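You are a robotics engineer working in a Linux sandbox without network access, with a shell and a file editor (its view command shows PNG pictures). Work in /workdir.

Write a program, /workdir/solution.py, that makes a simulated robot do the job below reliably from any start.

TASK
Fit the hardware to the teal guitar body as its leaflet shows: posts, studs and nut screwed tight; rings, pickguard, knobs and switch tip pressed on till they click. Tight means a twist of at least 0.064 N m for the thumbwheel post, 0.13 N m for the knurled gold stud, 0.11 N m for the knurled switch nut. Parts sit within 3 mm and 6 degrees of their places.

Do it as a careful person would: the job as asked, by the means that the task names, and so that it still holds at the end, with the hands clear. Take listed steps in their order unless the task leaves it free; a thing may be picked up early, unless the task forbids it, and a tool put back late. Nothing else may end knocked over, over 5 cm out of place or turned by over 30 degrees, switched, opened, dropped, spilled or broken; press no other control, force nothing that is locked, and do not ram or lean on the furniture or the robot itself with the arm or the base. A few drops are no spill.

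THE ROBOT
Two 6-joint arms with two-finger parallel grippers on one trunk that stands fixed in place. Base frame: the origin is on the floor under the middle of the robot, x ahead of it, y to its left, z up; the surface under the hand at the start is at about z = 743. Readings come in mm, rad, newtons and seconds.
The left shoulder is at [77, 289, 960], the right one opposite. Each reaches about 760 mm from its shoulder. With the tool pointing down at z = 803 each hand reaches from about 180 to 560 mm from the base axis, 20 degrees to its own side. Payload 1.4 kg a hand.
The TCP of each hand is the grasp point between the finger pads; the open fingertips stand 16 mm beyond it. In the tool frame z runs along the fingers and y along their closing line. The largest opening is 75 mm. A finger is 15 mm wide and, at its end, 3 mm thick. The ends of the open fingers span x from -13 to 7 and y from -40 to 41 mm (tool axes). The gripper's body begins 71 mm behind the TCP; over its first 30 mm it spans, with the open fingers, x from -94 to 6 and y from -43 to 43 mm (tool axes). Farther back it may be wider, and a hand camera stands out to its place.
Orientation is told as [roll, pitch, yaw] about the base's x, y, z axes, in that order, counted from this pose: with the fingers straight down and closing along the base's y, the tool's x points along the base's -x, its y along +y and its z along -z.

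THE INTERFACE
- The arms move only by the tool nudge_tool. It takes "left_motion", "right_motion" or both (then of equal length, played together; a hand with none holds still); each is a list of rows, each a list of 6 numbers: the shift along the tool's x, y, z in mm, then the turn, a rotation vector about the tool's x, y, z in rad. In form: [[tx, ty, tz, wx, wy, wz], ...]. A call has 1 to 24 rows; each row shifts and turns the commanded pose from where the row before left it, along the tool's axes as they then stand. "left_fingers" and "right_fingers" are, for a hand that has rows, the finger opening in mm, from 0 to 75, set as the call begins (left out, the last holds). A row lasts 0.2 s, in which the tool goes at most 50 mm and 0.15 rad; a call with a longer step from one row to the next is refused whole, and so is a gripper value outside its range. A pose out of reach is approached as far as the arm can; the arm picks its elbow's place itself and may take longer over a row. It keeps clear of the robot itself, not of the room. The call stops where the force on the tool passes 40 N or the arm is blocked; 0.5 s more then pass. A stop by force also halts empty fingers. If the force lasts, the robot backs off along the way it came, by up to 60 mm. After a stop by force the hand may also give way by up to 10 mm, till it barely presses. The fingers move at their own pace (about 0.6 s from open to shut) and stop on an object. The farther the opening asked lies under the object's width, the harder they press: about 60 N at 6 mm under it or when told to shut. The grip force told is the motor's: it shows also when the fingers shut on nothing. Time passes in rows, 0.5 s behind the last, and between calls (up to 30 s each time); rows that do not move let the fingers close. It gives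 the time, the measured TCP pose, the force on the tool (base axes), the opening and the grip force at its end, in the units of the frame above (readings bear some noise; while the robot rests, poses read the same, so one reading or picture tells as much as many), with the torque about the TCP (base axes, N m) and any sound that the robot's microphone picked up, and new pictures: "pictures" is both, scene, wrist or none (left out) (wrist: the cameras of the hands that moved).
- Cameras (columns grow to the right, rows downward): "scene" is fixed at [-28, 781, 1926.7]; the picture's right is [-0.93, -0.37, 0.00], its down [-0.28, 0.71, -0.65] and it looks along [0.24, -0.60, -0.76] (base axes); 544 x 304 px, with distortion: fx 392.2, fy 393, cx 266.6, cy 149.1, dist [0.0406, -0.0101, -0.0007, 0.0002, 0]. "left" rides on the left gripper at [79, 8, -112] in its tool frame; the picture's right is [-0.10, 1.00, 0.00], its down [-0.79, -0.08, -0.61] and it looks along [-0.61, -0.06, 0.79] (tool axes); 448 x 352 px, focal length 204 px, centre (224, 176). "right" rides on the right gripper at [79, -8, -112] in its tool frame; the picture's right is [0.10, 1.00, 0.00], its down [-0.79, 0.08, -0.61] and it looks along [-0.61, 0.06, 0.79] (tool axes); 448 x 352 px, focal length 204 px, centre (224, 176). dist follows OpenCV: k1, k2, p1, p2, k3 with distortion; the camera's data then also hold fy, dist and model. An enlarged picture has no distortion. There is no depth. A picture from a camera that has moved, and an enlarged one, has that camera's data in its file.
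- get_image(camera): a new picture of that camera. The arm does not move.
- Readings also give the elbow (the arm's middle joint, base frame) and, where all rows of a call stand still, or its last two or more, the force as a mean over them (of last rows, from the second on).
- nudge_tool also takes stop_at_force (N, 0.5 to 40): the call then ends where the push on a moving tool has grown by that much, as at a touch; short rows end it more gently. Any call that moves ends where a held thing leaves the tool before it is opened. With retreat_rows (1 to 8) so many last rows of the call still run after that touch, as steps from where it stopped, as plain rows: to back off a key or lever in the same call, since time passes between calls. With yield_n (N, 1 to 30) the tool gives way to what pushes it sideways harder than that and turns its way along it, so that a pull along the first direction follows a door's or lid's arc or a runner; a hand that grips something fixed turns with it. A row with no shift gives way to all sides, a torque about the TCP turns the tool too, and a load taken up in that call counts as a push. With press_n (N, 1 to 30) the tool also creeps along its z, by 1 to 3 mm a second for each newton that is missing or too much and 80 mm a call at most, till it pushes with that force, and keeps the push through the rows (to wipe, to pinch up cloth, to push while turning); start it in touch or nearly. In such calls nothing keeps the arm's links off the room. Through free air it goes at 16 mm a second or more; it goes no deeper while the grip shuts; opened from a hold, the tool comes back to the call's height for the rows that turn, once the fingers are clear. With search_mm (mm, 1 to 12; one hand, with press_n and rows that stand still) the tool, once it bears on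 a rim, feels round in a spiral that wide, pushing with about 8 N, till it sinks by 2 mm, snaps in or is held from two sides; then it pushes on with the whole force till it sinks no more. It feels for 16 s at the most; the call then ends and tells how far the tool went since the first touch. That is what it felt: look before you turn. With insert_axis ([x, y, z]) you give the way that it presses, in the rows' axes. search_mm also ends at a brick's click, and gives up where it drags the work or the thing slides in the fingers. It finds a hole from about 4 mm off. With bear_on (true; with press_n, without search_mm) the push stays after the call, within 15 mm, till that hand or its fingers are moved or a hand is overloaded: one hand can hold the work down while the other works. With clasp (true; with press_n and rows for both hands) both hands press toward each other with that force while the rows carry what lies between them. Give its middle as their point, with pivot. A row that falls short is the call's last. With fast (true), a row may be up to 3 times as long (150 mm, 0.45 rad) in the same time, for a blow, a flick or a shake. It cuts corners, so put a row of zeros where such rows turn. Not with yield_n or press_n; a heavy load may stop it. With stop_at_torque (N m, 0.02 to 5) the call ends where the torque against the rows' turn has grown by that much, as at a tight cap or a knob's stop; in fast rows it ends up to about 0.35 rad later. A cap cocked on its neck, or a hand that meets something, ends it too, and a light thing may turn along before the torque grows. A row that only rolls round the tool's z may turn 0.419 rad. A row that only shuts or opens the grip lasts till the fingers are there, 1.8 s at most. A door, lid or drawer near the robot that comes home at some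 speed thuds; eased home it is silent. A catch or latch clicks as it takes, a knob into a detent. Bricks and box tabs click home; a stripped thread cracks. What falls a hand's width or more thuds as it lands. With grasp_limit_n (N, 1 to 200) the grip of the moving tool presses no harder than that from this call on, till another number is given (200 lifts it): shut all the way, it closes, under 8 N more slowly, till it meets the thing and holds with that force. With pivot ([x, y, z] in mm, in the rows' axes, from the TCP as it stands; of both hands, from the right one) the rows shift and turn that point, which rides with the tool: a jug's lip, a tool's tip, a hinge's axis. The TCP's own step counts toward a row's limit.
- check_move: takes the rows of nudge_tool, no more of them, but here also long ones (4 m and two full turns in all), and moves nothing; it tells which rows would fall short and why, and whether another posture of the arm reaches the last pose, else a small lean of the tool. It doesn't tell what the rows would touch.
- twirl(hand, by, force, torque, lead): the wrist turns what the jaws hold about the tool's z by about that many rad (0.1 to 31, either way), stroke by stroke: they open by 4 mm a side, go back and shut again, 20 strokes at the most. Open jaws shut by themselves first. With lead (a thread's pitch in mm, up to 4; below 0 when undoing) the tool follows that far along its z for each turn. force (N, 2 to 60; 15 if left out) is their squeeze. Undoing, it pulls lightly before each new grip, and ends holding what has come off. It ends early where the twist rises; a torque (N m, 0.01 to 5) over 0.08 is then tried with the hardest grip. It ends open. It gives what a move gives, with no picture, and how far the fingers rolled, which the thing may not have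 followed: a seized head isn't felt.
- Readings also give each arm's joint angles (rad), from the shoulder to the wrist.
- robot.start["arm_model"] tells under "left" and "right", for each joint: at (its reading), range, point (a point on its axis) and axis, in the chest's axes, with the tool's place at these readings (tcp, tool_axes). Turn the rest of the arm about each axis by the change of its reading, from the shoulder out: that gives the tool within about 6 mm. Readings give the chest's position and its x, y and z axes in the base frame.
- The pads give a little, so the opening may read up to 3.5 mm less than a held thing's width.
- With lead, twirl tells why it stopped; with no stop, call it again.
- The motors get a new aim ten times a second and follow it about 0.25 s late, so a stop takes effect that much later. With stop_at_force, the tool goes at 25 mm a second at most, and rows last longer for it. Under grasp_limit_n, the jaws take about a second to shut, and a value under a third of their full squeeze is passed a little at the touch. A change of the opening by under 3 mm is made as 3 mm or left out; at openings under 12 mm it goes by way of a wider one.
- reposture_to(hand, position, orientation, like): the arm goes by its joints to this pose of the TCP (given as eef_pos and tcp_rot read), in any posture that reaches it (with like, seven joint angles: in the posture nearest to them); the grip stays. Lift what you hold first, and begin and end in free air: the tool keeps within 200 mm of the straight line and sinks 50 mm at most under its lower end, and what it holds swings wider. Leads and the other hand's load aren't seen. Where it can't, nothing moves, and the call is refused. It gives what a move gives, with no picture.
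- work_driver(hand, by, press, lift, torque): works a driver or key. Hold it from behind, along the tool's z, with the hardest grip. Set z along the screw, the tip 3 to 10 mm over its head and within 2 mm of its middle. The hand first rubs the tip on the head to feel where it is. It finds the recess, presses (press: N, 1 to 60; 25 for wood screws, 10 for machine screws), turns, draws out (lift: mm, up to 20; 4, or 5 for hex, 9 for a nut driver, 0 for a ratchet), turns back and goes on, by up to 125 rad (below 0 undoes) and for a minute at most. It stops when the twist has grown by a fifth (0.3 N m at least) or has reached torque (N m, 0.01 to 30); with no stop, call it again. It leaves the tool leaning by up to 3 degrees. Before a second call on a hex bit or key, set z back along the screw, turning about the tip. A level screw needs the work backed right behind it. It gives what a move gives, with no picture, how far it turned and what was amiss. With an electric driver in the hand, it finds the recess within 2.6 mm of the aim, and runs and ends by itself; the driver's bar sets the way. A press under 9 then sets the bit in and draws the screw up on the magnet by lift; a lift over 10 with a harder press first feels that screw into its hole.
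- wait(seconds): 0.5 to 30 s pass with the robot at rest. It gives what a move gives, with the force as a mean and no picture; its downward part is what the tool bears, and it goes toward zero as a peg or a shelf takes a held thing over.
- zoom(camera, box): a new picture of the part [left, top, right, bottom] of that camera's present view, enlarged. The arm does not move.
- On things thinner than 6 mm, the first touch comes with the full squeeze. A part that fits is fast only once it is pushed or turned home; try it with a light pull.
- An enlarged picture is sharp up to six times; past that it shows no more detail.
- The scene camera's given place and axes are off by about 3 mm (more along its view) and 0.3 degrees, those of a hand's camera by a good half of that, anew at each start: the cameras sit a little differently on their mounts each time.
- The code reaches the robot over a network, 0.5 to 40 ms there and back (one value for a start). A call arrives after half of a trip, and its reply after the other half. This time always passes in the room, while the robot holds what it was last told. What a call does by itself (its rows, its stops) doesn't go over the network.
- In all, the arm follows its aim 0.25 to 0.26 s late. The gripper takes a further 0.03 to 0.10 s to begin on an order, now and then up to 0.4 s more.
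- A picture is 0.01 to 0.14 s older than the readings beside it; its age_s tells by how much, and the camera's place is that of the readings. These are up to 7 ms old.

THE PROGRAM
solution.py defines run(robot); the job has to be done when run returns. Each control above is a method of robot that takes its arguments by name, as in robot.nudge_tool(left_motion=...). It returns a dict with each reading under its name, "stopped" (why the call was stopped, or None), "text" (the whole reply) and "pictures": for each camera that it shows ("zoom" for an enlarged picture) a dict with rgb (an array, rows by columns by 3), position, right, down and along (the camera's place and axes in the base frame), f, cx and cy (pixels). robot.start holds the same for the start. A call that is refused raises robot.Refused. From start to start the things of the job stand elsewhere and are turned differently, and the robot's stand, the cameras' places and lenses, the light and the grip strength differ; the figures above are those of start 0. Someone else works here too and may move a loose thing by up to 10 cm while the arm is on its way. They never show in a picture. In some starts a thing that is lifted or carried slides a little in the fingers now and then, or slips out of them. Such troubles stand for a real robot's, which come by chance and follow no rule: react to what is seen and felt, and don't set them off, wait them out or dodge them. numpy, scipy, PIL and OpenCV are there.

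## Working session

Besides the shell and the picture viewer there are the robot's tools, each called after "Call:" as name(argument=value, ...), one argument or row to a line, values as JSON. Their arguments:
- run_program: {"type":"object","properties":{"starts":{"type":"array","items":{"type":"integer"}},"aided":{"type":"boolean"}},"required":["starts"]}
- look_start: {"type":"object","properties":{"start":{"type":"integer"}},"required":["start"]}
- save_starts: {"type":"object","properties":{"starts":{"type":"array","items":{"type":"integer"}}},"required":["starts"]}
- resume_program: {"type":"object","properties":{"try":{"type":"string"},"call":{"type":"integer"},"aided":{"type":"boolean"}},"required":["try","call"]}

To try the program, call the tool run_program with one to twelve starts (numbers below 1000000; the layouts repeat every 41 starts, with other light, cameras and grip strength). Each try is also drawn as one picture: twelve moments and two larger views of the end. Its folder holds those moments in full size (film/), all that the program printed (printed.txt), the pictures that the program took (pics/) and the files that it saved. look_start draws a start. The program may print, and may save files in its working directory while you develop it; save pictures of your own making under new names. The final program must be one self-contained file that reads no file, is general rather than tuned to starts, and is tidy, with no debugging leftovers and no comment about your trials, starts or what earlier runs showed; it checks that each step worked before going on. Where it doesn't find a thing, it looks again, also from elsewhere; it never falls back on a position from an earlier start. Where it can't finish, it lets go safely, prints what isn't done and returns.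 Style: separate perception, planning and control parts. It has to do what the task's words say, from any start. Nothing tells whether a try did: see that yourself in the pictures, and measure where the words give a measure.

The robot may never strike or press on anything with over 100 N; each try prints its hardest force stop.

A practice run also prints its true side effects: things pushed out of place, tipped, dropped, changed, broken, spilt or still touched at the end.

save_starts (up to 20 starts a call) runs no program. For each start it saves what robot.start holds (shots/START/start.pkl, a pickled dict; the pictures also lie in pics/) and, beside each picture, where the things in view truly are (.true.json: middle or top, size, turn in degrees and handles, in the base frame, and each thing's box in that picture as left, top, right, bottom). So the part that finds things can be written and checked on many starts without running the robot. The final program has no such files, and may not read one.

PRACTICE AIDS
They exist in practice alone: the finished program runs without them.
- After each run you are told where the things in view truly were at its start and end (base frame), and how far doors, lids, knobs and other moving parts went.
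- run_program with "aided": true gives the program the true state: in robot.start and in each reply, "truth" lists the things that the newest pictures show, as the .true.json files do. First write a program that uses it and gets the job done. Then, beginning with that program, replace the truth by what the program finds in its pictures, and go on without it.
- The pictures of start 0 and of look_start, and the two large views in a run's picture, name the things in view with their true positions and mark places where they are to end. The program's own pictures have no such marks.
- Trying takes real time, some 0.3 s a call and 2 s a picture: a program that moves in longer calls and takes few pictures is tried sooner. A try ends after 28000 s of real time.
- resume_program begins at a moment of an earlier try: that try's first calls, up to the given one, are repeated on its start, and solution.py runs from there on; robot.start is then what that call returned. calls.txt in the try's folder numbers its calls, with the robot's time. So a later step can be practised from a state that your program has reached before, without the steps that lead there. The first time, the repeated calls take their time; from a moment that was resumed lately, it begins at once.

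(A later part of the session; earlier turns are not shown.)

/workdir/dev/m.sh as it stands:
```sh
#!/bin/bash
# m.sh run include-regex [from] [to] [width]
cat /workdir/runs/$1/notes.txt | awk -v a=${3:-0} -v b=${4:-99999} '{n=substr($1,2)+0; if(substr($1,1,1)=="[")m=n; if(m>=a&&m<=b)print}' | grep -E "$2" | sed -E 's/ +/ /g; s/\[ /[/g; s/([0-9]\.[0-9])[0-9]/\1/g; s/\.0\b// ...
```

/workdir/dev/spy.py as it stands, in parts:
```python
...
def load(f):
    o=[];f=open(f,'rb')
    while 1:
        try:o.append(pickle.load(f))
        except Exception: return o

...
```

View /workdir/v/a.png

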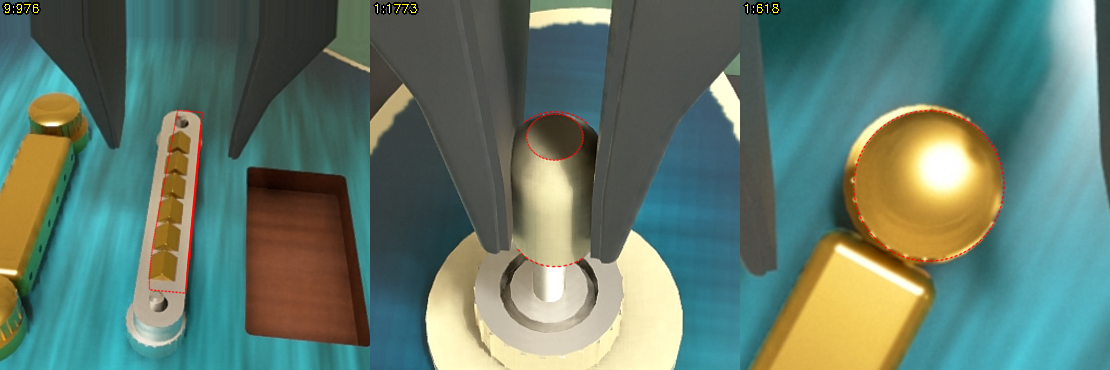

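```bash
cd /workdir/dev; ./m.sh 033_start4 "" 438 476 150 | grep -v settle | head -20;  ./m.sh 033_start4 " at |TROUB|=====|sweep|twist|stopped [0-9]" 900 1120 120 | tail -32
```

```text
[439 525s] part 5 sup 0.8 hue 0.4 merit 0.7 moved [0.4 0.5 0.7] lean 0 foot 43.5
[439 525s] take 0 [-0.6 0.6 0.4] [1.2 1.2 0.7]
[440 526s] closed 17.4 19.2 [1.6 0.9 0.4]
[441 528s] lifted 16 18.6 [-0.1 -1.5 -1.2]
[442 528s] grip sup 0.8 change [0 0.3 -0.5 -0.1 -0.3 0] y [-0.9 -0.1 20.3]
[447 540s] grip sup 0.8 change [0.1 -0.5 0.6 -0.5 0 -0] y [-0.5 -0.1 19.6]
[449 543s] down [1. 0.9 1.8 0.5 -0.6 -0] [2.8 38.4 10.8 -10.5 -2.1 -1.4] [7.4 17.9 2.3 10.4 4.8 4.8]
[452 546s] attitude 0 0.9 48.1 [(0, 0.9, 48), (1.8, 0.3, -30), (1.3, 0.4, -14), (3, 0.4, -4)]
[452 546s] part 10 sup 0.9 hue 0.7 merit 0.8 moved [-0.6 -0.4 1] lean 0 foot 46.1
[452 546s] plan tailpiece n 49 total inf pick inf put inf left tilt 0 -3.1 from [416.8 -30.1 788.7] to 0 [417.2 -31.6 786.3] mins [1.2 0.7] [0.6 0]
[452 546s] drag tailpiece -3 [-34 -56.5 0. ] tilt 2.9 side -0 [-21 9.5 5.7]
[455 552s] attitude 3.1 0.7 93.8 [(0, 0.8, 155), (1.4, 0.4, -17), (3.1, 0.6, 61)]
[455 552s] part 18 sup 0.8 hue 0.9 merit 0.8 moved [-1 -2.5 6.4] lean 0 foot 46.7
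[455 552s] drag tailpiece -1.4 [-20.2 -16.2 0. ] tilt 0.3 side 0.2 [19.1 -1 9]
[458 556s] attitude 0 0.8 152.5 [(0, 0.8, 151), (1.3, 0.4, -32), (3.1, 0.6, 68)]
[458 556s] part 8 sup 0.8 hue 0.9 merit 0.8 moved [-0.6 0.2 -0] lean 0 foot 46.7
[473 568s] assigned tailpiece 0.8 [415.8 -33 794.3] 0
[473 568s] plan tailpiece n 1 total 0 pick 0 put 0 right tilt 0 0 from [415.8 -33 794.3] to 0 [417.2 -31.6 786.3] mins [0.2 0] [0.6 0]
[476 586s] attitude 0 0.8 147 [(0, 0.8, 128), (1.6, 0.5, 2), (3, 0.7, 100)]
[476 586s] part 18 sup 0.8 hue 1 merit 0.8 moved [-0.8 -0.6 -0.1] lean 0 foot 45.8
[958 1186s] sweep right 0.2 0.7
[962 1201s] at [0.1 -0 0 -0.9 -0 120.3] F [0.7 0.7 1. ] open 45.5
[966 1203s] at [0 0.3 -0.3 -0.9 -0 120.3] F [-0.6 -1.2 -0.8] open 35.6
[969 1205s] at [0.1 0.1 -0.1 -1 0 119.8] F [0. 0.5 1.3] open 35.6
[974 1213s] stopped 0.7 -0.1 0.3 -0.3
[978 1217s] stopped 1.2 0.3 0.3 -0.3
[979 1218s] twist -30.1 0.3 [0.1 0 0.1 ] [-2.1 -3.4 0.1]
[980 1219s] twist -50.6 0.3 [0.1 0 0.2] [2.8 -0.2 -1.8]
[981 1219s] twist -66.2 0.3 [0 -0 0.4] [1.9 -0.1 -0.6]
[985 1222s] at [-0 0.3 -0.7 -0.4 -0.7 -0.3] F [-0.1 0.1 -0.8] open 35.2
[985 1222s] ===== 5 bridge
[1006 1248s] at [2.8 1.6 20.5 0.3 -1 0.1] F [0.8 -1.6 -0.5] open 13
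[1009 1249s] at [-0.6 0.9 15 0.4 -0 -0.4 ] F [1.9 -3.1 -0.9] open 13
[1017 1254s] at [-0.1 -0.8 14.2 -0.1 0 0.1] F [-0.7 0.5 -1.3] open 13
[1020 1255s] at [-0.3 -0.6 15.2 -0.1 0.1 -0.1] F [3.5 -4.9 -1.4] open 13
[1023 1257s] at [0.5 1 7.9 0.4 -0.1 -0.1] F [-0.1 0. 0.7] open 13
[1026 1259s] at [0.6 0.5 0.5 0.2 -0 0.1] F [2.4 -2. 4.4] open 13
[1030 1262s] at [0.6 0.5 0.4 0.1 0.2 0.1] F [-2.9 2.5 -0.8] open 13
[1034 1266s] at [0.3 0.7 1.5 1 -0.3 -179.7] F [-0.4 1.5 -1.5] open 29.9
[1034 1266s] ===== 6 black humbucker
[1054 1293s] at [-2.8 -0.2 21 0.6 0.5 -0.1 ] F [0.3 -1.4 -0.5] open 36.3
[1057 1295s] at [1.1 -1.9 15.1 0.4 1.1 -0.2] F [2.6 0.3 -2.5] open 36.3
[1065 1300s] at [1.3 -3 15.4 0.6 0.6 -0] F [0.6 0.8 -1.9] open 36.3
[1073 1304s] at [0.9 -1.2 15.1 1.1 0.6 0.2] F [1.2 0.2 -2. ] open 36.3
[1081 1309s] at [1 -1.5 15.3 1.1 0.6 -0.2] F [0. 1. -0.8] open 36.3
[1084 1311s] at [0.1 0.5 6. 2.6 1.1 -0.2] F [-1.9 -0.5 -0.2] open 36.3
[1087 1312s] at [0 0.1 0.1 -0 -0. -0] F [1.7 1.5 -0.6] open 36.3
[1091 1316s] at [-0.1 0.2 0 -0 -0 -0] F [0.4 -0.3 0. ] open 36.3
[1095 1319s] at [-0.2 0.4 -0.6 1.1 1.2 -0.2] F [-0.4 0. -1.7] open 53.5
[1095 1319s] ===== 7 silver humbucker
[1114 1339s] at [0.9 -0.8 21.7 -0.3 -2. 0.2] F [0. -0.2 -0.4] open 36.3
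[1117 1340s] at [-0.7 2 12.1 0.3 0.3 0.3] F [-1.2 -1.1 -0.4] open 36.3
```

```bash
cd /workdir/dev; cat > tr.py <<'E'
"""tr.py run name from to : truth changes"""
from spy import *
run,nm,a,b=sys.argv[1:5];last={}
for n,name,kw,dt,r in load(f'/workdir/runs/{run}/calls.pkl'):
    for t in r.get('truth') or []:
        if nm in t['name'] and int(a)<=n<=int(b):
            v=np.array([*t['centre'],t.get('tilt') or 0,(t.get('yaw') or 0)*(not any(k in nm for k in('stud','post','knob','plate')))]);k=t['name']
            if k not in last or abs(v-last[k]).max()>float(os.environ.get('TH',.9)): print(n,k[-9:],*v.astype(int),end=' | ');last[k]=v
print()
E
python tr.py 033_start4 stud 340 2400;python tr.py 033_start4 tailp 340 2400; ./m.sh 033_start4 " at |TROUB|=====|sweep|twist|stopped [0-9]" 520 800 100 | tail -12; echo; python tr.py 033_start0 tailp 720 2400; ./m.sh 033_start0 "TROUB|=====|sweep" 900 1500 120
```

```text
340 gold stud 392 362 753 0 0 | 340 gold stud 334 201 753 0 0 | 341 gold stud 392 362 753 0 0 | 341 gold stud 334 201 753 0 0 | 342 gold stud 392 362 753 0 0 | 342 gold stud 334 201 753 0 0 | 343 gold stud 392 362 753 0 0 | 343 gold stud 334 201 753 0 0 | 344 gold stud 392 362 753 0 0 | 344 gold stud 334 201 753 0 0 | 345 gold stud 392 362 753 0 0 | 345 gold stud 334 201 753 0 0 | 346 gold stud 392 362 753 0 0 | 346 gold stud 334 201 753 0 0 | 347 gold stud 392 362 753 0 0 | 347 gold stud 334 201 753 0 0 | 348 gold stud 392 362 753 0 0 | 348 gold stud 334 201 753 0 0 | 349 gold stud 392 362 753 0 0 | 349 gold stud 334 201 753 0 0 | 350 gold stud 392 362 753 0 0 | 350 gold stud 334 201 753 0 0 | 351 gold stud 392 362 753 0 0 | 351 gold stud 334 201 753 0 0 | 352 gold stud 392 362 753 0 0 | 352 gold stud 334 201 753 0 0 | 353 gold stud 392 362 753 0 0 | 353 gold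 stud 334 201 753 0 0 | 354 gold stud 392 362 753 0 0 | 354 gold stud 334 201 753 0 0 | 355 gold stud 392 362 753 0 0 | 355 gold stud 334 201 753 0 0 | 356 gold stud 392 362 753 0 0 | 356 gold stud 334 201 753 0 0 | 357 gold stud 392 362 753 0 0 | 357 gold stud 334 201 753 0 0 | 358 gold stud 392 362 753 0 0 | 358 gold stud 334 201 753 0 0 | 359 gold stud 392 362 753 0 0 | 359 gold stud 334 201 753 0 0 | 360 gold stud 392 362 753 0 0 | 360 gold stud 334 201 753 0 0 | 361 gold stud 392 362 753 0 0 | 361 gold stud 334 201 753 0 0 | 362 gold stud 392 362 753 0 0 | 362 gold stud 334 201 753 0 0 | 363 gold stud 392 362 753 0 0 | 363 gold stud 334 201 753 0 0 | 364 gold stud 392 362 753 0 0 | 364 gold stud 334 201 753 0 0 | 365 gold stud 392 362 753 0 0 | 365 gold stud 334 201 753 0 0 | 366 gold stud 392 362 753 0 0 | 366 gold stud 334 201 753 0 0 | 367 gold stud 392 362 753 0 0 | 367 gold stud 334 201 753 0 0 | 368 gold stud 392 362 753 0 0 | 368 gold stud 334 201 753 0 0 | 369 gold stud 392 362 753 0 0 | 369 gold stud 334 201 753 0 0 | 370 gold stud 392 362 753 0 0 | 370 gold stud 334 201 753 0 0 | 371 gold stud 392 362 753 0 0 | 371 gold stud 334 201 753 0 0 | 372 gold stud 392 362 753 0 0 | 372 gold stud 334 201 753 0 0 | 373 gold stud 392 362 753 0 0 | 373 gold stud 334 201 753 0 0 | 374 gold stud 392 362 753 0 0 | 374 gold stud 335 201 769 0 0 | 375 gold stud 392 362 753 0 0 | 375 gold stud 335 201 769 0 0 | 376 gold stud 392 362 753 0 0 | 376 gold stud 435 74 814 2 0 | 377 gold stud 392 362 753 0 0 | 377 gold stud 460 -27 810 0 0 | 378 gold stud 392 362 753 0 0 | 378 gold stud 460 -27 810 0 0 | 379 gold stud 392 362 753 0 0 | 379 gold stud 460 -27 810 0 0 | 380 gold stud 392 362 753 0 0 | 380 gold stud 460 -27 810 0 0 | 381 gold stud 392 362 753 0 0 | 381 gold stud 460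 -26 803 0 0 | 382 gold stud 392 362 753 0 0 | 382 gold stud 460 -26 803 0 0 | 383 gold stud 392 362 753 0 0 | 383 gold stud 460 -26 803 0 0 | 384 gold stud 392 362 753 0 0 | 384 gold stud 460 -26 803 0 0 | 385 gold stud 392 362 753 0 0 | 385 gold stud 460 -26 803 0 0 | 386 gold stud 392 362 753 0 0 | 386 gold stud 460 -26 803 0 0 | 387 gold stud 392 362 753 0 0 | 387 gold stud 461 -27 803 1 0 | 388 gold stud 392 362 753 0 0 | 388 gold stud 462 -26 803 1 0 | 389 gold stud 392 362 753 0 0 | 389 gold stud 461 -27 803 1 0 | 390 gold stud 392 362 753 0 0 | 390 gold stud 460 -26 803 0 0 | 391 gold stud 392 362 753 0 0 | 391 gold stud 461 -27 803 1 0 | 392 gold stud 392 362 753 0 0 | 392 gold stud 462 -26 803 1 0 | 393 gold stud 392 362 753 0 0 | 393 gold stud 462 -26 803 1 0 | 394 gold stud 392 362 753 0 0 | 394 gold stud 462 -26 803 1 0 | 395 gold stud 392 362 753 0 0 | 395 gold stud 460 -27 802 0 0 | 396 gold stud 392 362 753 0 0 | 396 gold stud 461 -26 802 1 0 | 397 gold stud 392 362 753 0 0 | 397 gold stud 461 -26 802 1 0 | 398 gold stud 392 362 753 0 0 | 398 gold stud 461 -26 802 1 0 | 399 gold stud 392 362 753 0 0 | 399 gold stud 461 -26 802 1 0 | 400 gold stud 392 362 753 0 0 | 400 gold stud 461 -26 795 0 0 | 401 gold stud 392 362 753 0 0 | 401 gold stud 461 -26 795 0 0 | 402 gold stud 392 362 753 0 0 | 402 gold stud 461 -26 795 0 0 | 403 gold stud 392 362 753 0 0 | 403 gold stud 461 -26 795 0 0 | 404 gold stud 392 362 753 0 0 | 404 gold stud 461 -26 795 0 0 | 405 gold stud 392 362 753 0 0 | 405 gold stud 461 -26 795 0 0 | 406 gold stud 392 362 753 0 0 | 406 gold stud 461 -26 795 0 0 | 407 gold stud 392 362 753 0 0 | 407 gold stud 461 -26 795 0 0 | 408 gold stud 392 362 753 0 0 | 408 gold stud 461 -26 795 0 0 | 409 gold stud 392 362 753 0 0 | 409 gold stud 461 -26 795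 0 0 | 410 gold stud 392 362 753 0 0 | 410 gold stud 461 -26 795 0 0 | 411 gold stud 392 362 753 0 0 | 411 gold stud 461 -26 795 0 0 | 412 gold stud 392 362 753 0 0 | 412 gold stud 461 -26 795 0 0 | 413 gold stud 392 362 753 0 0 | 413 gold stud 461 -26 795 0 0 | 414 gold stud 392 362 753 0 0 | 414 gold stud 461 -26 795 0 0 | 415 gold stud 392 362 753 0 0 | 415 gold stud 461 -26 795 0 0 | 416 gold stud 392 362 753 0 0 | 416 gold stud 461 -26 795 0 0 | 417 gold stud 392 362 753 0 0 | 417 gold stud 461 -26 795 0 0 | 418 gold stud 392 362 753 0 0 | 418 gold stud 461 -26 795 0 0 | 419 gold stud 392 362 753 0 0 | 419 gold stud 461 -26 795 0 0 | 420 gold stud 392 362 753 0 0 | 420 gold stud 461 -26 795 0 0 | 421 gold stud 392 362 753 0 0 | 421 gold stud 461 -26 795 0 0 | 422 gold stud 392 362 753 0 0 | 422 gold stud 461 -26 795 0 0 | 423 gold stud 392 362 753 0 0 | 423 gold stud 461 -26 795 0 0 | 424 gold stud 392 362 753 0 0 | 424 gold stud 461 -26 795 0 0 | 425 gold stud 392 362 753 0 0 | 425 gold stud 461 -26 795 0 0 | 426 gold stud 392 362 753 0 0 | 426 gold stud 461 -26 795 0 0 | 427 gold stud 392 362 753 0 0 | 427 gold stud 461 -26 795 0 0 | 428 gold stud 392 362 753 0 0 | 428 gold stud 461 -26 795 0 0 | 429 gold stud 392 362 753 0 0 | 429 gold stud 461 -26 795 0 0 | 430 gold stud 392 362 753 0 0 | 430 gold stud 461 -26 795 0 0 | 431 gold stud 392 362 753 0 0 | 431 gold stud 461 -26 795 0 0 | 432 gold stud 392 362 753 0 0 | 432 gold stud 461 -26 795 0 0 | 433 gold stud 392 362 753 0 0 | 433 gold stud 461 -26 795 0 0 | 434 gold stud 392 362 753 0 0 | 434 gold stud 461 -26 795 0 0 | 435 gold stud 392 362 753 0 0 | 435 gold stud 461 -26 795 0 0 | 436 gold stud 392 362 753 0 0 | 436 gold stud 461 -26 795 0 0 | 437 gold stud 392 362 753 0 0 | 437 gold stud 461 -26 795 0 0 | 438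 gold stud 392 362 753 0 0 | 438 gold stud 461 -26 795 0 0 | 439 gold stud 392 362 753 0 0 | 439 gold stud 461 -26 795 0 0 | 440 gold stud 392 362 753 0 0 | 440 gold stud 461 -26 795 0 0 | 441 gold stud 392 362 753 0 0 | 441 gold stud 459 -27 814 0 0 | 442 gold stud 392 362 753 0 0 | 442 gold stud 459 -27 814 0 0 | 443 gold stud 392 362 753 0 0 | 443 gold stud 419 -43 826 1 0 | 444 gold stud 392 362 753 0 0 | 444 gold stud 387 0 825 1 0 | 445 gold stud 392 362 753 0 0 | 445 gold stud 407 23 816 1 0 | 446 gold stud 392 362 753 0 0 | 446 gold stud 407 23 816 1 0 | 447 gold stud 392 362 753 0 0 | 447 gold stud 407 23 816 1 0 | 448 gold stud 392 362 753 0 0 | 448 gold stud 406 22 801 2 0 | 449 gold stud 392 362 753 0 0 | 449 gold stud 405 21 798 2 0 | 450 gold stud 392 362 753 0 0 | 450 gold stud 405 21 798 2 0 | 451 gold stud 392 362 753 0 0 | 451 gold stud 405 20 798 0 0 | 452 gold stud 392 362 753 0 0 | 452 gold stud 405 20 798 0 0 | 453 gold stud 392 362 753 0 0 | 453 gold stud 405 20 798 0 0 | 454 gold stud 392 362 753 0 0 | 454 gold stud 405 20 798 0 0 | 455 gold stud 392 362 753 0 0 | 455 gold stud 405 20 798 0 0 | 456 gold stud 392 362 753 0 0 | 456 gold stud 405 20 798 0 0 | 457 gold stud 392 362 753 0 0 | 457 gold stud 405 20 798 0 0 | 458 gold stud 392 362 753 0 0 | 458 gold stud 405 20 798 0 0 | 459 gold stud 392 362 753 0 0 | 459 gold stud 405 20 798 0 0 | 460 gold stud 392 362 753 0 0 | 460 gold stud 405 20 798 0 0 | 461 gold stud 392 362 753 0 0 | 461 gold stud 405 20 798 0 0 | 462 gold stud 392 362 753 0 0 | 462 gold stud 405 20 798 0 0 | 463 gold stud 392 362 753 0 0 | 463 gold stud 405 20 798 0 0 | 464 gold stud 392 362 753 0 0 | 464 gold stud 405 20 798 0 0 | 465 gold stud 392 362 753 0 0 | 465 gold stud 405 20 798 0 0 | 466 gold stud 392 362 753 0 0 | 466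 gold stud 405 20 798 0 0 | 467 gold stud 392 362 753 0 0 | 467 gold stud 405 20 798 0 0 | 468 gold stud 392 362 753 0 0 | 468 gold stud 405 20 798 0 0 | 469 gold stud 392 362 753 0 0 | 469 gold stud 405 20 798 0 0 | 470 gold stud 392 362 753 0 0 | 470 gold stud 405 20 798 0 0 | 471 gold stud 392 362 753 0 0 | 471 gold stud 405 20 798 0 0 | 472 gold stud 392 362 753 0 0 | 472 gold stud 405 20 798 0 0 | 473 gold stud 392 362 753 0 0 | 473 gold stud 405 20 798 0 0 | 474 gold stud 392 362 753 0 0 | 474 gold stud 405 20 798 0 0 | 475 gold stud 392 362 753 0 0 | 475 gold stud 405 20 798 0 0 | 476 gold stud 392 362 753 0 0 | 476 gold stud 405 20 798 0 0 | 477 gold stud 392 362 753 0 0 | 477 gold stud 405 20 798 0 0 | 478 gold stud 392 362 753 0 0 | 478 gold stud 405 20 798 0 0 | 479 gold stud 392 362 753 0 0 | 479 gold stud 405 20 798 0 0 | 480 gold stud 392 362 753 0 0 | 480 gold stud 405 20 798 0 0 | 481 gold stud 392 362 753 0 0 | 481 gold stud 405 20 798 0 0 | 482 gold stud 392 362 753 0 0 | 482 gold stud 405 20 798 0 0 | 483 gold stud 392 362 753 0 0 | 483 gold stud 405 20 798 0 0 | 484 gold stud 392 362 753 0 0 | 484 gold stud 405 20 798 0 0 | 485 gold stud 392 362 753 0 0 | 485 gold stud 405 20 798 0 0 | 486 gold stud 392 362 753 0 0 | 486 gold stud 405 20 798 0 0 | 487 gold stud 392 362 753 0 0 | 487 gold stud 405 20 798 0 0 | 488 gold stud 392 362 753 0 0 | 488 gold stud 405 20 798 0 0 | 489 gold stud 392 362 753 0 0 | 489 gold stud 405 20 798 0 0 | 490 gold stud 392 362 753 0 0 | 490 gold stud 405 20 798 0 0 | 491 gold stud 392 362 753 0 0 | 491 gold stud 405 20 798 0 0 | 492 gold stud 392 362 753 0 0 | 492 gold stud 405 20 798 0 0 | 493 gold stud 392 362 753 0 0 | 493 gold stud 405 20 798 0 0 | 494 gold stud 392 362 753 0 0 | 494 gold stud 405 20 798 0 0 | 495 gold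 stud 392 362 753 0 0 | 495 gold stud 405 20 798 0 0 | 496 gold stud 392 362 753 0 0 | 496 gold stud 405 20 798 0 0 | 497 gold stud 392 362 753 0 0 | 497 gold stud 405 20 798 0 0 | 498 gold stud 392 362 753 0 0 | 498 gold stud 405 20 798 0 0 | 499 gold stud 392 362 753 0 0 | 499 gold stud 405 20 798 0 0 | 500 gold stud 392 362 753 0 0 | 500 gold stud 405 20 798 0 0 | 501 gold stud 392 362 753 0 0 | 501 gold stud 405 20 798 0 0 | 502 gold stud 392 362 753 0 0 | 502 gold stud 405 20 798 0 0 | 503 gold stud 392 362 753 0 0 | 503 gold stud 405 20 798 0 0 | 504 gold stud 392 362 753 0 0 | 504 gold stud 405 20 798 0 0 | 505 gold stud 392 362 753 0 0 | 505 gold stud 405 20 798 0 0 | 506 gold stud 392 362 753 0 0 | 506 gold stud 405 20 798 0 0 | 507 gold stud 392 362 753 0 0 | 507 gold stud 405 20 798 0 0 | 508 gold stud 392 362 753 0 0 | 508 gold stud 405 20 798 0 0 | 509 gold stud 392 362 753 0 0 | 509 gold stud 405 20 798 0 0 | 510 gold stud 392 362 753 0 0 | 510 gold stud 405 20 798 0 0 | 511 gold stud 392 362 753 0 0 | 511 gold stud 405 20 798 0 0 | 512 gold stud 392 362 753 0 0 | 512 gold stud 405 20 798 0 0 | 513 gold stud 392 362 753 0 0 | 513 gold stud 405 20 798 0 0 | 514 gold stud 392 362 753 0 0 | 514 gold stud 405 20 798 0 0 | 515 gold stud 392 362 753 0 0 | 515 gold stud 405 20 798 0 0 | 516 gold stud 392 362 753 0 0 | 516 gold stud 405 20 798 0 0 | 517 gold stud 392 362 753 0 0 | 517 gold stud 405 20 798 0 0 | 518 gold stud 392 362 753 0 0 | 518 gold stud 405 20 798 0 0 | 519 gold stud 392 362 753 0 0 | 519 gold stud 405 20 798 0 0 | 520 gold stud 392 362 753 0 0 | 520 gold stud 405 20 798 0 0 | 521 gold stud 392 362 753 0 0 | 521 gold stud 405 20 798 0 0 | 522 gold stud 392 362 753 0 0 | 522 gold stud 405 20 798 0 0 | 523 gold stud 392 362 753 0 0 | 523 gold stud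 405 20 798 0 0 | 524 gold stud 392 362 753 0 0 | 524 gold stud 405 20 798 0 0 | 525 gold stud 392 362 753 0 0 | 525 gold stud 405 20 798 0 0 | 526 gold stud 392 362 753 0 0 | 526 gold stud 405 20 798 0 0 | 527 gold stud 392 362 753 0 0 | 527 gold stud 405 20 798 0 0 | 528 gold stud 392 362 753 0 0 | 528 gold stud 405 20 798 0 0 | 529 gold stud 392 362 753 0 0 | 529 gold stud 405 20 798 0 0 | 530 gold stud 392 362 753 0 0 | 530 gold stud 405 20 798 0 0 | 531 gold stud 392 362 753 0 0 | 531 gold stud 405 20 798 0 0 | 532 gold stud 392 362 753 0 0 | 532 gold stud 405 20 798 0 0 | 533 gold stud 392 362 753 0 0 | 533 gold stud 405 20 798 0 0 | 534 gold stud 392 362 753 0 0 | 534 gold stud 405 20 798 0 0 | 535 gold stud 392 362 753 0 0 | 535 gold stud 405 20 798 0 0 | 536 gold stud 392 362 753 0 0 | 536 gold stud 405 20 798 0 0 | 537 gold stud 392 362 753 0 0 | 537 gold stud 405 20 798 0 0 | 538 gold stud 392 362 753 0 0 | 538 gold stud 405 20 798 0 0 | 539 gold stud 392 362 753 0 0 | 539 gold stud 405 20 798 0 0 | 540 gold stud 392 362 753 0 0 | 540 gold stud 405 20 798 0 0 | 541 gold stud 392 362 753 0 0 | 541 gold stud 405 20 798 0 0 | 542 gold stud 392 362 753 0 0 | 542 gold stud 405 20 798 0 0 | 543 gold stud 392 362 753 0 0 | 543 gold stud 405 20 798 0 0 | 544 gold stud 392 362 753 0 0 | 544 gold stud 405 20 798 0 0 | 545 gold stud 392 362 753 0 0 | 545 gold stud 405 20 798 0 0 | 546 gold stud 392 362 753 0 0 | 546 gold stud 405 20 798 0 0 | 547 gold stud 392 362 753 0 0 | 547 gold stud 405 20 798 0 0 | 548 gold stud 392 362 753 0 0 | 548 gold stud 405 20 798 0 0 | 549 gold stud 392 362 753 0 0 | 549 gold stud 405 20 798 0 0 | 550 gold stud 392 362 753 0 0 | 550 gold stud 405 20 798 0 0 | 551 gold stud 392 362 753 0 0 | 551 gold stud 405 20 798 0 0 | 552 gold stud 392 362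 753 0 0 | 552 gold stud 405 20 798 0 0 | 553 gold stud 392 362 753 0 0 | 553 gold stud 405 20 815 0 0 | 554 gold stud 392 362 753 0 0 | 554 gold stud 405 20 815 0 0 | 555 gold stud 392 362 753 0 0 | 555 gold stud 461 -25 812 1 0 | 556 gold stud 392 362 753 0 0 | 556 gold stud 461 -25 811 1 0 | 557 gold stud 392 362 753 0 0 | 557 gold stud 461 -25 811 1 0 | 558 gold stud 392 362 753 0 0 | 558 gold stud 461 -25 811 1 0 | 559 gold stud 392 362 753 0 0 | 559 gold stud 462 -26 805 1 0 | 560 gold stud 392 362 753 0 0 | 560 gold stud 462 -26 805 1 0 | 561 gold stud 392 362 753 0 0 | 561 gold stud 462 -26 805 1 0 | 562 gold stud 392 362 753 0 0 | 562 gold stud 461 -26 800 1 0 | 563 gold stud 392 362 753 0 0 | 563 gold stud 460 -26 803 1 0 | 564 gold stud 392 362 753 0 0 | 564 gold stud 462 -26 804 1 0 | 565 gold stud 392 362 753 0 0 | 565 gold stud 462 -26 804 1 0 | 566 gold stud 392 362 753 0 0 | 566 gold stud 462 -26 804 1 0 | 567 gold stud 392 362 753 0 0 | 567 gold stud 461 -26 798 1 0 | 568 gold stud 392 362 753 0 0 | 568 gold stud 461 -26 798 1 0 | 569 gold stud 392 362 753 0 0 | 569 gold stud 461 -26 798 1 0 | 570 gold stud 392 362 753 0 0 | 570 gold stud 461 -26 795 0 0 | 571 gold stud 392 362 753 0 0 | 571 gold stud 461 -26 795 0 0 | 572 gold stud 392 362 753 0 0 | 572 gold stud 461 -26 795 0 0 | 573 gold stud 392 362 753 0 0 | 573 gold stud 461 -26 795 0 0 | 574 gold stud 392 362 753 0 0 | 574 gold stud 461 -26 795 0 0 | 575 gold stud 392 362 753 0 0 | 575 gold stud 461 -26 795 0 0 | 576 gold < truncated 102840 characters >tud 378 -25 788 0 0 | 2147 gold stud 460 -25 791 0 0 | 2148 gold stud 378 -25 788 0 0 | 2148 gold stud 460 -25 791 0 0 | 2149 gold stud 378 -25 788 0 0 | 2149 gold stud 460 -25 791 0 0 | 2150 gold stud 378 -25 788 0 0 | 2150 gold stud 460 -25 791 0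 0 | 2151 gold stud 378 -25 788 0 0 | 2151 gold stud 460 -25 791 0 0 | 2152 gold stud 378 -25 788 0 0 | 2152 gold stud 460 -25 791 0 0 | 2153 gold stud 378 -25 788 0 0 | 2153 gold stud 460 -25 791 0 0 | 2154 gold stud 378 -25 788 0 0 | 2154 gold stud 460 -25 791 0 0 | 2155 gold stud 378 -25 788 0 0 | 2155 gold stud 460 -25 791 0 0 | 2156 gold stud 378 -25 788 0 0 | 2156 gold stud 460 -25 791 0 0 | 2157 gold stud 378 -25 788 0 0 | 2157 gold stud 460 -25 791 0 0 | 2158 gold stud 378 -25 788 0 0 | 2158 gold stud 460 -25 791 0 0 | 2159 gold stud 378 -25 788 0 0 | 2159 gold stud 460 -25 791 0 0 | 2160 gold stud 378 -25 788 0 0 | 2160 gold stud 460 -25 791 0 0 | 2161 gold stud 378 -25 788 0 0 | 2161 gold stud 460 -25 791 0 0 | 2162 gold stud 378 -25 788 0 0 | 2162 gold stud 460 -25 791 0 0 | 2163 gold stud 378 -25 788 0 0 | 2163 gold stud 460 -25 791 0 0 | 2164 gold stud 378 -25 788 0 0 | 2164 gold stud 460 -25 791 0 0 | 2165 gold stud 378 -25 788 0 0 | 2165 gold stud 460 -25 791 0 0 | 2166 gold stud 378 -25 788 0 0 | 2166 gold stud 460 -25 791 0 0 | 2167 gold stud 378 -25 788 0 0 | 2167 gold stud 460 -25 791 0 0 | 2168 gold stud 378 -25 788 0 0 | 2168 gold stud 460 -25 791 0 0 | 2169 gold stud 378 -25 788 0 0 | 2169 gold stud 460 -25 791 0 0 | 2170 gold stud 378 -25 788 0 0 | 2170 gold stud 460 -25 791 0 0 | 2171 gold stud 378 -25 788 0 0 | 2171 gold stud 460 -25 791 0 0 | 2172 gold stud 378 -25 788 0 0 | 2172 gold stud 460 -25 791 0 0 | 2173 gold stud 378 -25 788 0 0 | 2173 gold stud 460 -25 791 0 0 | 2174 gold stud 378 -25 788 0 0 | 2174 gold stud 460 -25 791 0 0 | 2175 gold stud 378 -25 788 0 0 | 2175 gold stud 460 -25 791 0 0 | 2176 gold stud 378 -25 788 0 0 | 2176 gold stud 460 -25 791 0 0 | 2177 gold stud 378 -25 788 0 0 | 2177 gold stud 460 -25 791 0 0 | 2178 gold stud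 378 -25 788 0 0 | 2178 gold stud 460 -25 791 0 0 | 2179 gold stud 378 -25 788 0 0 | 2179 gold stud 460 -25 791 0 0 | 2180 gold stud 378 -25 788 0 0 | 2180 gold stud 460 -25 791 0 0 | 2181 gold stud 378 -25 788 0 0 | 2181 gold stud 460 -25 791 0 0 | 2182 gold stud 378 -25 788 0 0 | 2182 gold stud 460 -25 791 0 0 | 2183 gold stud 378 -25 788 0 0 | 2183 gold stud 460 -25 791 0 0 | 2184 gold stud 378 -25 788 0 0 | 2184 gold stud 460 -25 791 0 0 | 2185 gold stud 378 -25 788 0 0 | 2185 gold stud 460 -25 791 0 0 | 2186 gold stud 378 -25 788 0 0 | 2186 gold stud 460 -25 791 0 0 | 2187 gold stud 378 -25 788 0 0 | 2187 gold stud 460 -25 791 0 0 | 2188 gold stud 378 -25 788 0 0 | 2188 gold stud 460 -25 791 0 0 | 2189 gold stud 378 -25 788 0 0 | 2189 gold stud 460 -25 791 0 0 | 2190 gold stud 378 -25 788 0 0 | 2190 gold stud 460 -25 791 0 0 | 2191 gold stud 378 -25 788 0 0 | 2191 gold stud 460 -25 791 0 0 | 2192 gold stud 378 -25 788 0 0 | 2192 gold stud 460 -25 791 0 0 | 2193 gold stud 378 -25 788 0 0 | 2193 gold stud 460 -25 791 0 0 | 2194 gold stud 378 -25 788 0 0 | 2194 gold stud 460 -25 791 0 0 | 2195 gold stud 378 -25 788 0 0 | 2195 gold stud 460 -25 791 0 0 | 2196 gold stud 378 -25 788 0 0 | 2196 gold stud 460 -25 791 0 0 | 2197 gold stud 378 -25 788 0 0 | 2197 gold stud 460 -25 791 0 0 | 2198 gold stud 378 -25 788 0 0 | 2198 gold stud 460 -25 791 0 0 | 2199 gold stud 378 -25 788 0 0 | 2199 gold stud 460 -25 791 0 0 | 2200 gold stud 378 -25 788 0 0 | 2200 gold stud 460 -25 791 0 0 | 2201 gold stud 378 -25 788 0 0 | 2201 gold stud 460 -25 791 0 0 | 2202 gold stud 378 -25 788 0 0 | 2202 gold stud 460 -25 791 0 0 | 2203 gold stud 378 -25 788 0 0 | 2203 gold stud 460 -25 791 0 0 | 2204 gold stud 378 -25 788 0 0 | 2204 gold stud 460 -25 791 0 0 | 2205 gold stud 378 -25 788 0 0 |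 2205 gold stud 460 -25 791 0 0 | 2206 gold stud 378 -25 788 0 0 | 2206 gold stud 460 -25 791 0 0 | 2207 gold stud 378 -25 788 0 0 | 2207 gold stud 460 -25 791 0 0 | 2208 gold stud 378 -25 788 0 0 | 2208 gold stud 460 -25 791 0 0 | 2209 gold stud 378 -25 788 0 0 | 2209 gold stud 460 -25 791 0 0 | 2210 gold stud 378 -25 788 0 0 | 2210 gold stud 460 -25 791 0 0 | 2211 gold stud 378 -25 788 0 0 | 2211 gold stud 460 -25 791 0 0 | 2212 gold stud 378 -25 788 0 0 | 2212 gold stud 460 -25 791 0 0 | 2213 gold stud 378 -25 788 0 0 | 2213 gold stud 460 -25 791 0 0 | 2214 gold stud 378 -25 788 0 0 | 2214 gold stud 460 -25 791 0 0 | 2215 gold stud 378 -25 788 0 0 | 2215 gold stud 460 -25 791 0 0 | 2216 gold stud 378 -25 788 0 0 | 2216 gold stud 460 -25 791 0 0 | 2217 gold stud 378 -25 788 0 0 | 2217 gold stud 460 -25 791 0 0 | 2218 gold stud 378 -25 788 0 0 | 2218 gold stud 460 -25 791 0 0 | 2219 gold stud 378 -25 788 0 0 | 2219 gold stud 460 -25 791 0 0 | 2220 gold stud 378 -25 788 0 0 | 2220 gold stud 460 -25 791 0 0 | 2221 gold stud 378 -25 788 0 0 | 2221 gold stud 460 -25 791 0 0 | 2222 gold stud 378 -25 788 0 0 | 2222 gold stud 460 -25 791 0 0 | 2223 gold stud 378 -25 788 0 0 | 2223 gold stud 460 -25 791 0 0 | 2224 gold stud 378 -25 788 0 0 | 2224 gold stud 460 -25 791 0 0 | 2225 gold stud 378 -25 788 0 0 | 2225 gold stud 460 -25 791 0 0 | 2226 gold stud 378 -25 788 0 0 | 2226 gold stud 460 -25 791 0 0 | 2227 gold stud 378 -25 788 0 0 | 2227 gold stud 460 -25 791 0 0 | 2228 gold stud 378 -25 788 0 0 | 2228 gold stud 460 -25 791 0 0 | 2229 gold stud 378 -25 788 0 0 | 2229 gold stud 460 -25 791 0 0 | 2230 gold stud 378 -25 788 0 0 | 2230 gold stud 460 -25 791 0 0 | 2231 gold stud 378 -25 788 0 0 | 2231 gold stud 460 -25 791 0 0 | 2232 gold stud 378 -25 788 0 0 | 2232 gold stud 460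 -25 791 0 0 | 2233 gold stud 378 -25 788 0 0 | 2233 gold stud 460 -25 791 0 0 | 2234 gold stud 378 -25 788 0 0 | 2234 gold stud 460 -25 791 0 0 | 2235 gold stud 378 -25 788 0 0 | 2235 gold stud 460 -25 791 0 0 | 2236 gold stud 378 -25 788 0 0 | 2236 gold stud 460 -25 791 0 0 | 2237 gold stud 378 -25 788 0 0 | 2237 gold stud 460 -25 791 0 0 | 2238 gold stud 378 -25 788 0 0 | 2238 gold stud 460 -25 791 0 0 | 2239 gold stud 378 -25 788 0 0 | 2239 gold stud 460 -25 791 0 0 | 2240 gold stud 378 -25 788 0 0 | 2240 gold stud 460 -25 791 0 0 | 2241 gold stud 378 -25 788 0 0 | 2241 gold stud 460 -25 791 0 0 | 2242 gold stud 378 -25 788 0 0 | 2242 gold stud 460 -25 791 0 0 | 2243 gold stud 378 -25 788 0 0 | 2243 gold stud 460 -25 791 0 0 | 2244 gold stud 378 -25 788 0 0 | 2244 gold stud 460 -25 791 0 0 | 2245 gold stud 378 -25 788 0 0 | 2245 gold stud 460 -25 791 0 0 | 2246 gold stud 378 -25 788 0 0 | 2246 gold stud 460 -25 791 0 0 | 2247 gold stud 378 -25 788 0 0 | 2247 gold stud 460 -25 791 0 0 | 2248 gold stud 378 -25 788 0 0 | 2248 gold stud 460 -25 791 0 0 | 2249 gold stud 378 -25 788 0 0 | 2249 gold stud 460 -25 791 0 0 | 2250 gold stud 378 -25 788 0 0 | 2250 gold stud 460 -25 791 0 0 | 2251 gold stud 378 -25 788 0 0 | 2251 gold stud 460 -25 791 0 0 | 2252 gold stud 378 -25 788 0 0 | 2252 gold stud 460 -25 791 0 0 | 2253 gold stud 378 -25 788 0 0 | 2253 gold stud 460 -25 791 0 0 | 2254 gold stud 378 -25 788 0 0 | 2254 gold stud 460 -25 791 0 0 | 2255 gold stud 378 -25 788 0 0 | 2255 gold stud 460 -25 791 0 0 | 2256 gold stud 378 -25 788 0 0 | 2256 gold stud 460 -25 791 0 0 | 2257 gold stud 378 -25 788 0 0 | 2257 gold stud 460 -25 791 0 0 | 2258 gold stud 378 -25 788 0 0 | 2258 gold stud 460 -25 791 0 0 | 2259 gold stud 378 -25 788 0 0 | 2259 gold stud 460 -25 791 0 0 | 2260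 gold stud 378 -25 788 0 0 | 2260 gold stud 460 -25 791 0 0 | 2261 gold stud 378 -25 788 0 0 | 2261 gold stud 460 -25 791 0 0 | 2262 gold stud 378 -25 788 0 0 | 2262 gold stud 460 -25 791 0 0 | 2263 gold stud 378 -25 788 0 0 | 2263 gold stud 460 -25 791 0 0 | 2264 gold stud 378 -25 788 0 0 | 2264 gold stud 460 -25 791 0 0 | 2265 gold stud 378 -25 788 0 0 | 2265 gold stud 460 -25 791 0 0 | 2266 gold stud 378 -25 788 0 0 | 2266 gold stud 460 -25 791 0 0 | 2267 gold stud 378 -25 788 0 0 | 2267 gold stud 460 -25 791 0 0 | 2268 gold stud 378 -25 788 0 0 | 2268 gold stud 460 -25 791 0 0 | 2269 gold stud 378 -25 788 0 0 | 2269 gold stud 460 -25 791 0 0 | 2270 gold stud 378 -25 788 0 0 | 2270 gold stud 460 -25 791 0 0 | 2271 gold stud 378 -25 788 0 0 | 2271 gold stud 460 -25 791 0 0 | 2272 gold stud 378 -25 788 0 0 | 2272 gold stud 460 -25 791 0 0 | 2273 gold stud 378 -25 788 0 0 | 2273 gold stud 460 -25 791 0 0 | 2274 gold stud 378 -25 788 0 0 | 2274 gold stud 460 -25 791 0 0 | 2275 gold stud 378 -25 788 0 0 | 2275 gold stud 460 -25 791 0 0 | 2276 gold stud 378 -25 788 0 0 | 2276 gold stud 460 -25 791 0 0 | 2277 gold stud 378 -25 788 0 0 | 2277 gold stud 460 -25 791 0 0 | 2278 gold stud 378 -25 788 0 0 | 2278 gold stud 460 -25 791 0 0 | 2279 gold stud 378 -25 788 0 0 | 2279 gold stud 460 -25 791 0 0 | 2280 gold stud 378 -25 788 0 0 | 2280 gold stud 460 -25 791 0 0 | 2281 gold stud 378 -25 788 0 0 | 2281 gold stud 460 -25 791 0 0 | 2282 gold stud 378 -25 788 0 0 | 2282 gold stud 460 -25 791 0 0 | 2283 gold stud 378 -25 788 0 0 | 2283 gold stud 460 -25 791 0 0 | 2284 gold stud 378 -25 788 0 0 | 2284 gold stud 460 -25 791 0 0 | 2285 gold stud 378 -25 788 0 0 | 2285 gold stud 460 -25 791 0 0 | 2286 gold stud 378 -25 788 0 0 | 2286 gold stud 460 -25 791 0 0 | 2287 gold stud 378 -25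 788 0 0 | 2287 gold stud 460 -25 791 0 0 | 2288 gold stud 378 -25 788 0 0 | 2288 gold stud 460 -25 791 0 0 | 2289 gold stud 378 -25 788 0 0 | 2289 gold stud 460 -25 791 0 0 | 2290 gold stud 378 -25 788 0 0 | 2290 gold stud 460 -25 791 0 0 | 2291 gold stud 378 -25 788 0 0 | 2291 gold stud 460 -25 791 0 0 | 2292 gold stud 378 -25 788 0 0 | 2292 gold stud 460 -25 791 0 0 | 2293 gold stud 378 -25 788 0 0 | 2293 gold stud 460 -25 791 0 0 | 2294 gold stud 378 -25 788 0 0 | 2294 gold stud 460 -25 791 0 0 | 2295 gold stud 378 -25 788 0 0 | 2295 gold stud 460 -25 791 0 0 | 2296 gold stud 378 -25 788 0 0 | 2296 gold stud 460 -25 791 0 0 | 2297 gold stud 378 -25 788 0 0 | 2297 gold stud 460 -25 791 0 0 | 2298 gold stud 378 -25 788 0 0 | 2298 gold stud 460 -25 791 0 0 | 2299 gold stud 378 -25 788 0 0 | 2299 gold stud 460 -25 791 0 0 | 2300 gold stud 378 -25 788 0 0 | 2300 gold stud 460 -25 791 0 0 | 2301 gold stud 378 -25 788 0 0 | 2301 gold stud 460 -25 791 0 0 | 2302 gold stud 378 -25 788 0 0 | 2302 gold stud 460 -25 791 0 0 | 2303 gold stud 378 -25 788 0 0 | 2303 gold stud 460 -25 791 0 0 | 
340 tailpiece 557 189 760 1 101 | 341 tailpiece 418 -24 806 1 90 | 342 tailpiece 417 -24 804 1 90 | 345 tailpiece 418 -25 796 1 90 | 348 tailpiece 420 -27 797 0 90 | 351 tailpiece 419 -26 792 1 90 | 354 tailpiece 420 -26 792 0 90 | 357 tailpiece 419 -26 792 0 90 | 358 tailpiece 420 -26 792 0 90 | 400 tailpiece 419 -26 792 0 90 | 460 tailpiece 419 -27 792 0 90 | 490 tailpiece 419 -26 793 1 90 | 491 tailpiece 420 -25 808 1 90 | 493 tailpiece 422 -25 806 1 90 | 497 tailpiece 420 -25 796 0 90 | 500 tailpiece 421 -26 797 0 90 | 501 tailpiece 421 -25 797 0 90 | 502 tailpiece 421 -26 797 0 90 | 504 tailpiece 421 -25 797 0 90 | 507 tailpiece 420 -27 792 0 90 | 510 tailpiece 420 -26 792 0 90 | 600 tailpiece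 420 -27 792 0 90 | 601 tailpiece 419 -27 792 0 90 | 660 tailpiece 420 -27 792 0 90 | 661 tailpiece 419 -27 792 0 90 | 668 tailpiece 420 -26 793 4 88 | 669 tailpiece 419 -26 792 0 90 | 674 tailpiece 420 -27 792 0 90 | 675 tailpiece 419 -27 792 0 90 | 680 tailpiece 420 -27 792 0 90 | 681 tailpiece 419 -27 792 0 90 | 686 tailpiece 420 -26 792 3 88 | 687 tailpiece 419 -26 792 0 89 | 694 tailpiece 419 -26 793 4 88 | 695 tailpiece 419 -26 792 0 89 | 700 tailpiece 418 -26 794 2 90 | 701 tailpiece 418 -25 795 1 89 | 702 tailpiece 419 -25 794 1 89 | 705 tailpiece 419 -25 792 0 89 | 866 tailpiece 419 -25 792 0 90 | 890 tailpiece 419 -24 792 0 90 | 891 tailpiece 420 -24 792 0 90 | 978 tailpiece 420 -25 792 0 90 | 2053 tailpiece 420 -24 792 0 90 | 
[740 885s] at [2.3 0.1 23.4 0.4 0.5 0.1] F [-0.3 -0.5 -0.4] open 17.4
[743 887s] at [-0.2 0.5 14.9 0.1 0 0.1] F [2.6 -2.3 -0.5] open 17.4
[746 888s] at [0 -1.3 15.1 -0 -0.2 2.8] F [2.9 -3. -0.5] open 17.4
[749 889s] at [0.4 -0.1 6.8 0.4 0.3 2.9] F [-1.7 2.5 1.2] open 17.6
[752 891s] at [0.3 -0.2 6.9 -0. 0.3 0.4] F [1.9 -2.8 -1. ] open 17.6
[756 894s] at [0.3 -0.3 6.9 0 0.3 0.2] F [0.7 -1. -0.8] open 17.6
[760 898s] at [0.5 -0.3 6.5 -0 -0 0.2] F [0.4 -0.1 -2.6] open 35.4
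[760 898s] sweep left 0.2 0.7
[764 911s] at [-0 0.3 7.1 -0 0 120.2] F [-1.6 1. 0.8] open 45.5
[768 913s] at [-0 0.4 6.9 -0.1 0 120.6] F [0.3 -1.4 -0.8] open 35.4
[772 916s] at [0.4 0.9 7.6 -0.1 -0.1 120.6] F [-2.4 2. -0.7] open 35.4
[792 945s] at [-0.1 0.4 6.1 -0 0 120.3] F [-1.5 1.2 0.4] open 35.6

720 tailpiece 421 -26 792 0 -90 | 723 tailpiece 420 -26 792 0 -90 | 782 tailpiece 417 -25 793 0 -89 | 783 tailpiece 417 -25 792 0 -89 | 817 tailpiece 416 -26 792 0 -90 | 822 tailpiece 416 -25 792 0 -91 | 829 tailpiece 415 -25 792 0 -90 | 832 tailpiece 416 -26 792 0 -90 | 848 tailpiece 416 -26 794 1 -88 | 849 tailpiece 417 -25 796 1 -90 | 850 tailpiece 417 -24 796 1 -91 | 851 tailpiece 417 -23 796 1 -92 | 852 tailpiece 417 -21 796 1 -94 | 853 tailpiece 417 -21 796 1 -95 | 854 tailpiece 417 -20 796 1 -97 | 855 tailpiece 418 -19 796 1 -98 | 856 tailpiece 417 -18 796 1 -100 | 857 tailpiece 418 -16 795 1 -101 | 858 tailpiece 418 -16 794 1 -103 | 859 tailpiece 418 -16 794 2 -104 | 864 tailpiece 428 4 793 6 -136 | 865 tailpiece 425 0 792 0 -129 | 866 tailpiece 424 0 792 0 -128 | 867 tailpiece 424 0 792 0 -127 | 868 tailpiece 421 -5 792 0 -120 | 870 tailpiece 418 -12 792 0 -108 | 893 tailpiece 417 -13 792 0 -107 | 899 tailpiece 417 -18 794 10 -102 | 900 tailpiece 417 -17 794 2 -103 | 902 tailpiece 417 -17 794 4 -103 | 903 tailpiece 417 -15 792 0 -103 | 906 tailpiece 417 -16 792 0 -103 | 908 tailpiece 428 4 793 6 -137 | 909 tailpiece 425 1 792 0 -130 | 913 tailpiece 424 0 792 0 -129 | 914 tailpiece 422 -3 792 0 -123 | 916 tailpiece 427 4 793 5 -136 | 917 tailpiece 422 -3 792 0 -123 | 919 tailpiece 420 -7 792 1 -116 | 920 tailpiece 420 -7 792 0 -116 | 922 tailpiece 416 -15 792 0 -102 | 947 tailpiece 416 -16 792 0 -102 | 954 tailpiece 417 -17 792 0 -101 | 958 tailpiece 417 -17 792 0 -102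 | 961 tailpiece 416 -17 792 0 -101 | 1000 tailpiece 416 -16 792 0 -102 | 1005 tailpiece 416 -17 792 0 -101 | 1007 tailpiece 416 -16 792 0 -101 | 1013 tailpiece 416 -17 792 0 -101 | 1022 tailpiece 416 -16 792 0 -101 | 1363 tailpiece 416 -16 792 0 -102 | 
[922 1099s] TROUBLE the fingers missed the gold stud [('fit_part', 86), ('screw', 257), ('check_grip', 66)]
[934 1113s] sweep right 0.1 0.9
[1037 1262s] ===== 4 gold stud
[1043 1275s] TROUBLE the gold stud is not where it was [('fit_part', 71), ('fetch', 105), ('approach', 125), ('approach'
[1110 1397s] TROUBLE the left arm: left hand out of reach, approached as far as the arm can [('fit_part', 71), ('fetch',
[1151 1500s] TROUBLE the fingers missed the gold stud [('fit_part', 71), ('fetch', 111), ('take', 76), ('check_grip', 66
[1266 1669s] TROUBLE the gold stud sticks on its way down [('fit_part', 74), ('insert', 213)]
[1329 1760s] sweep right 0.3 0.8
```

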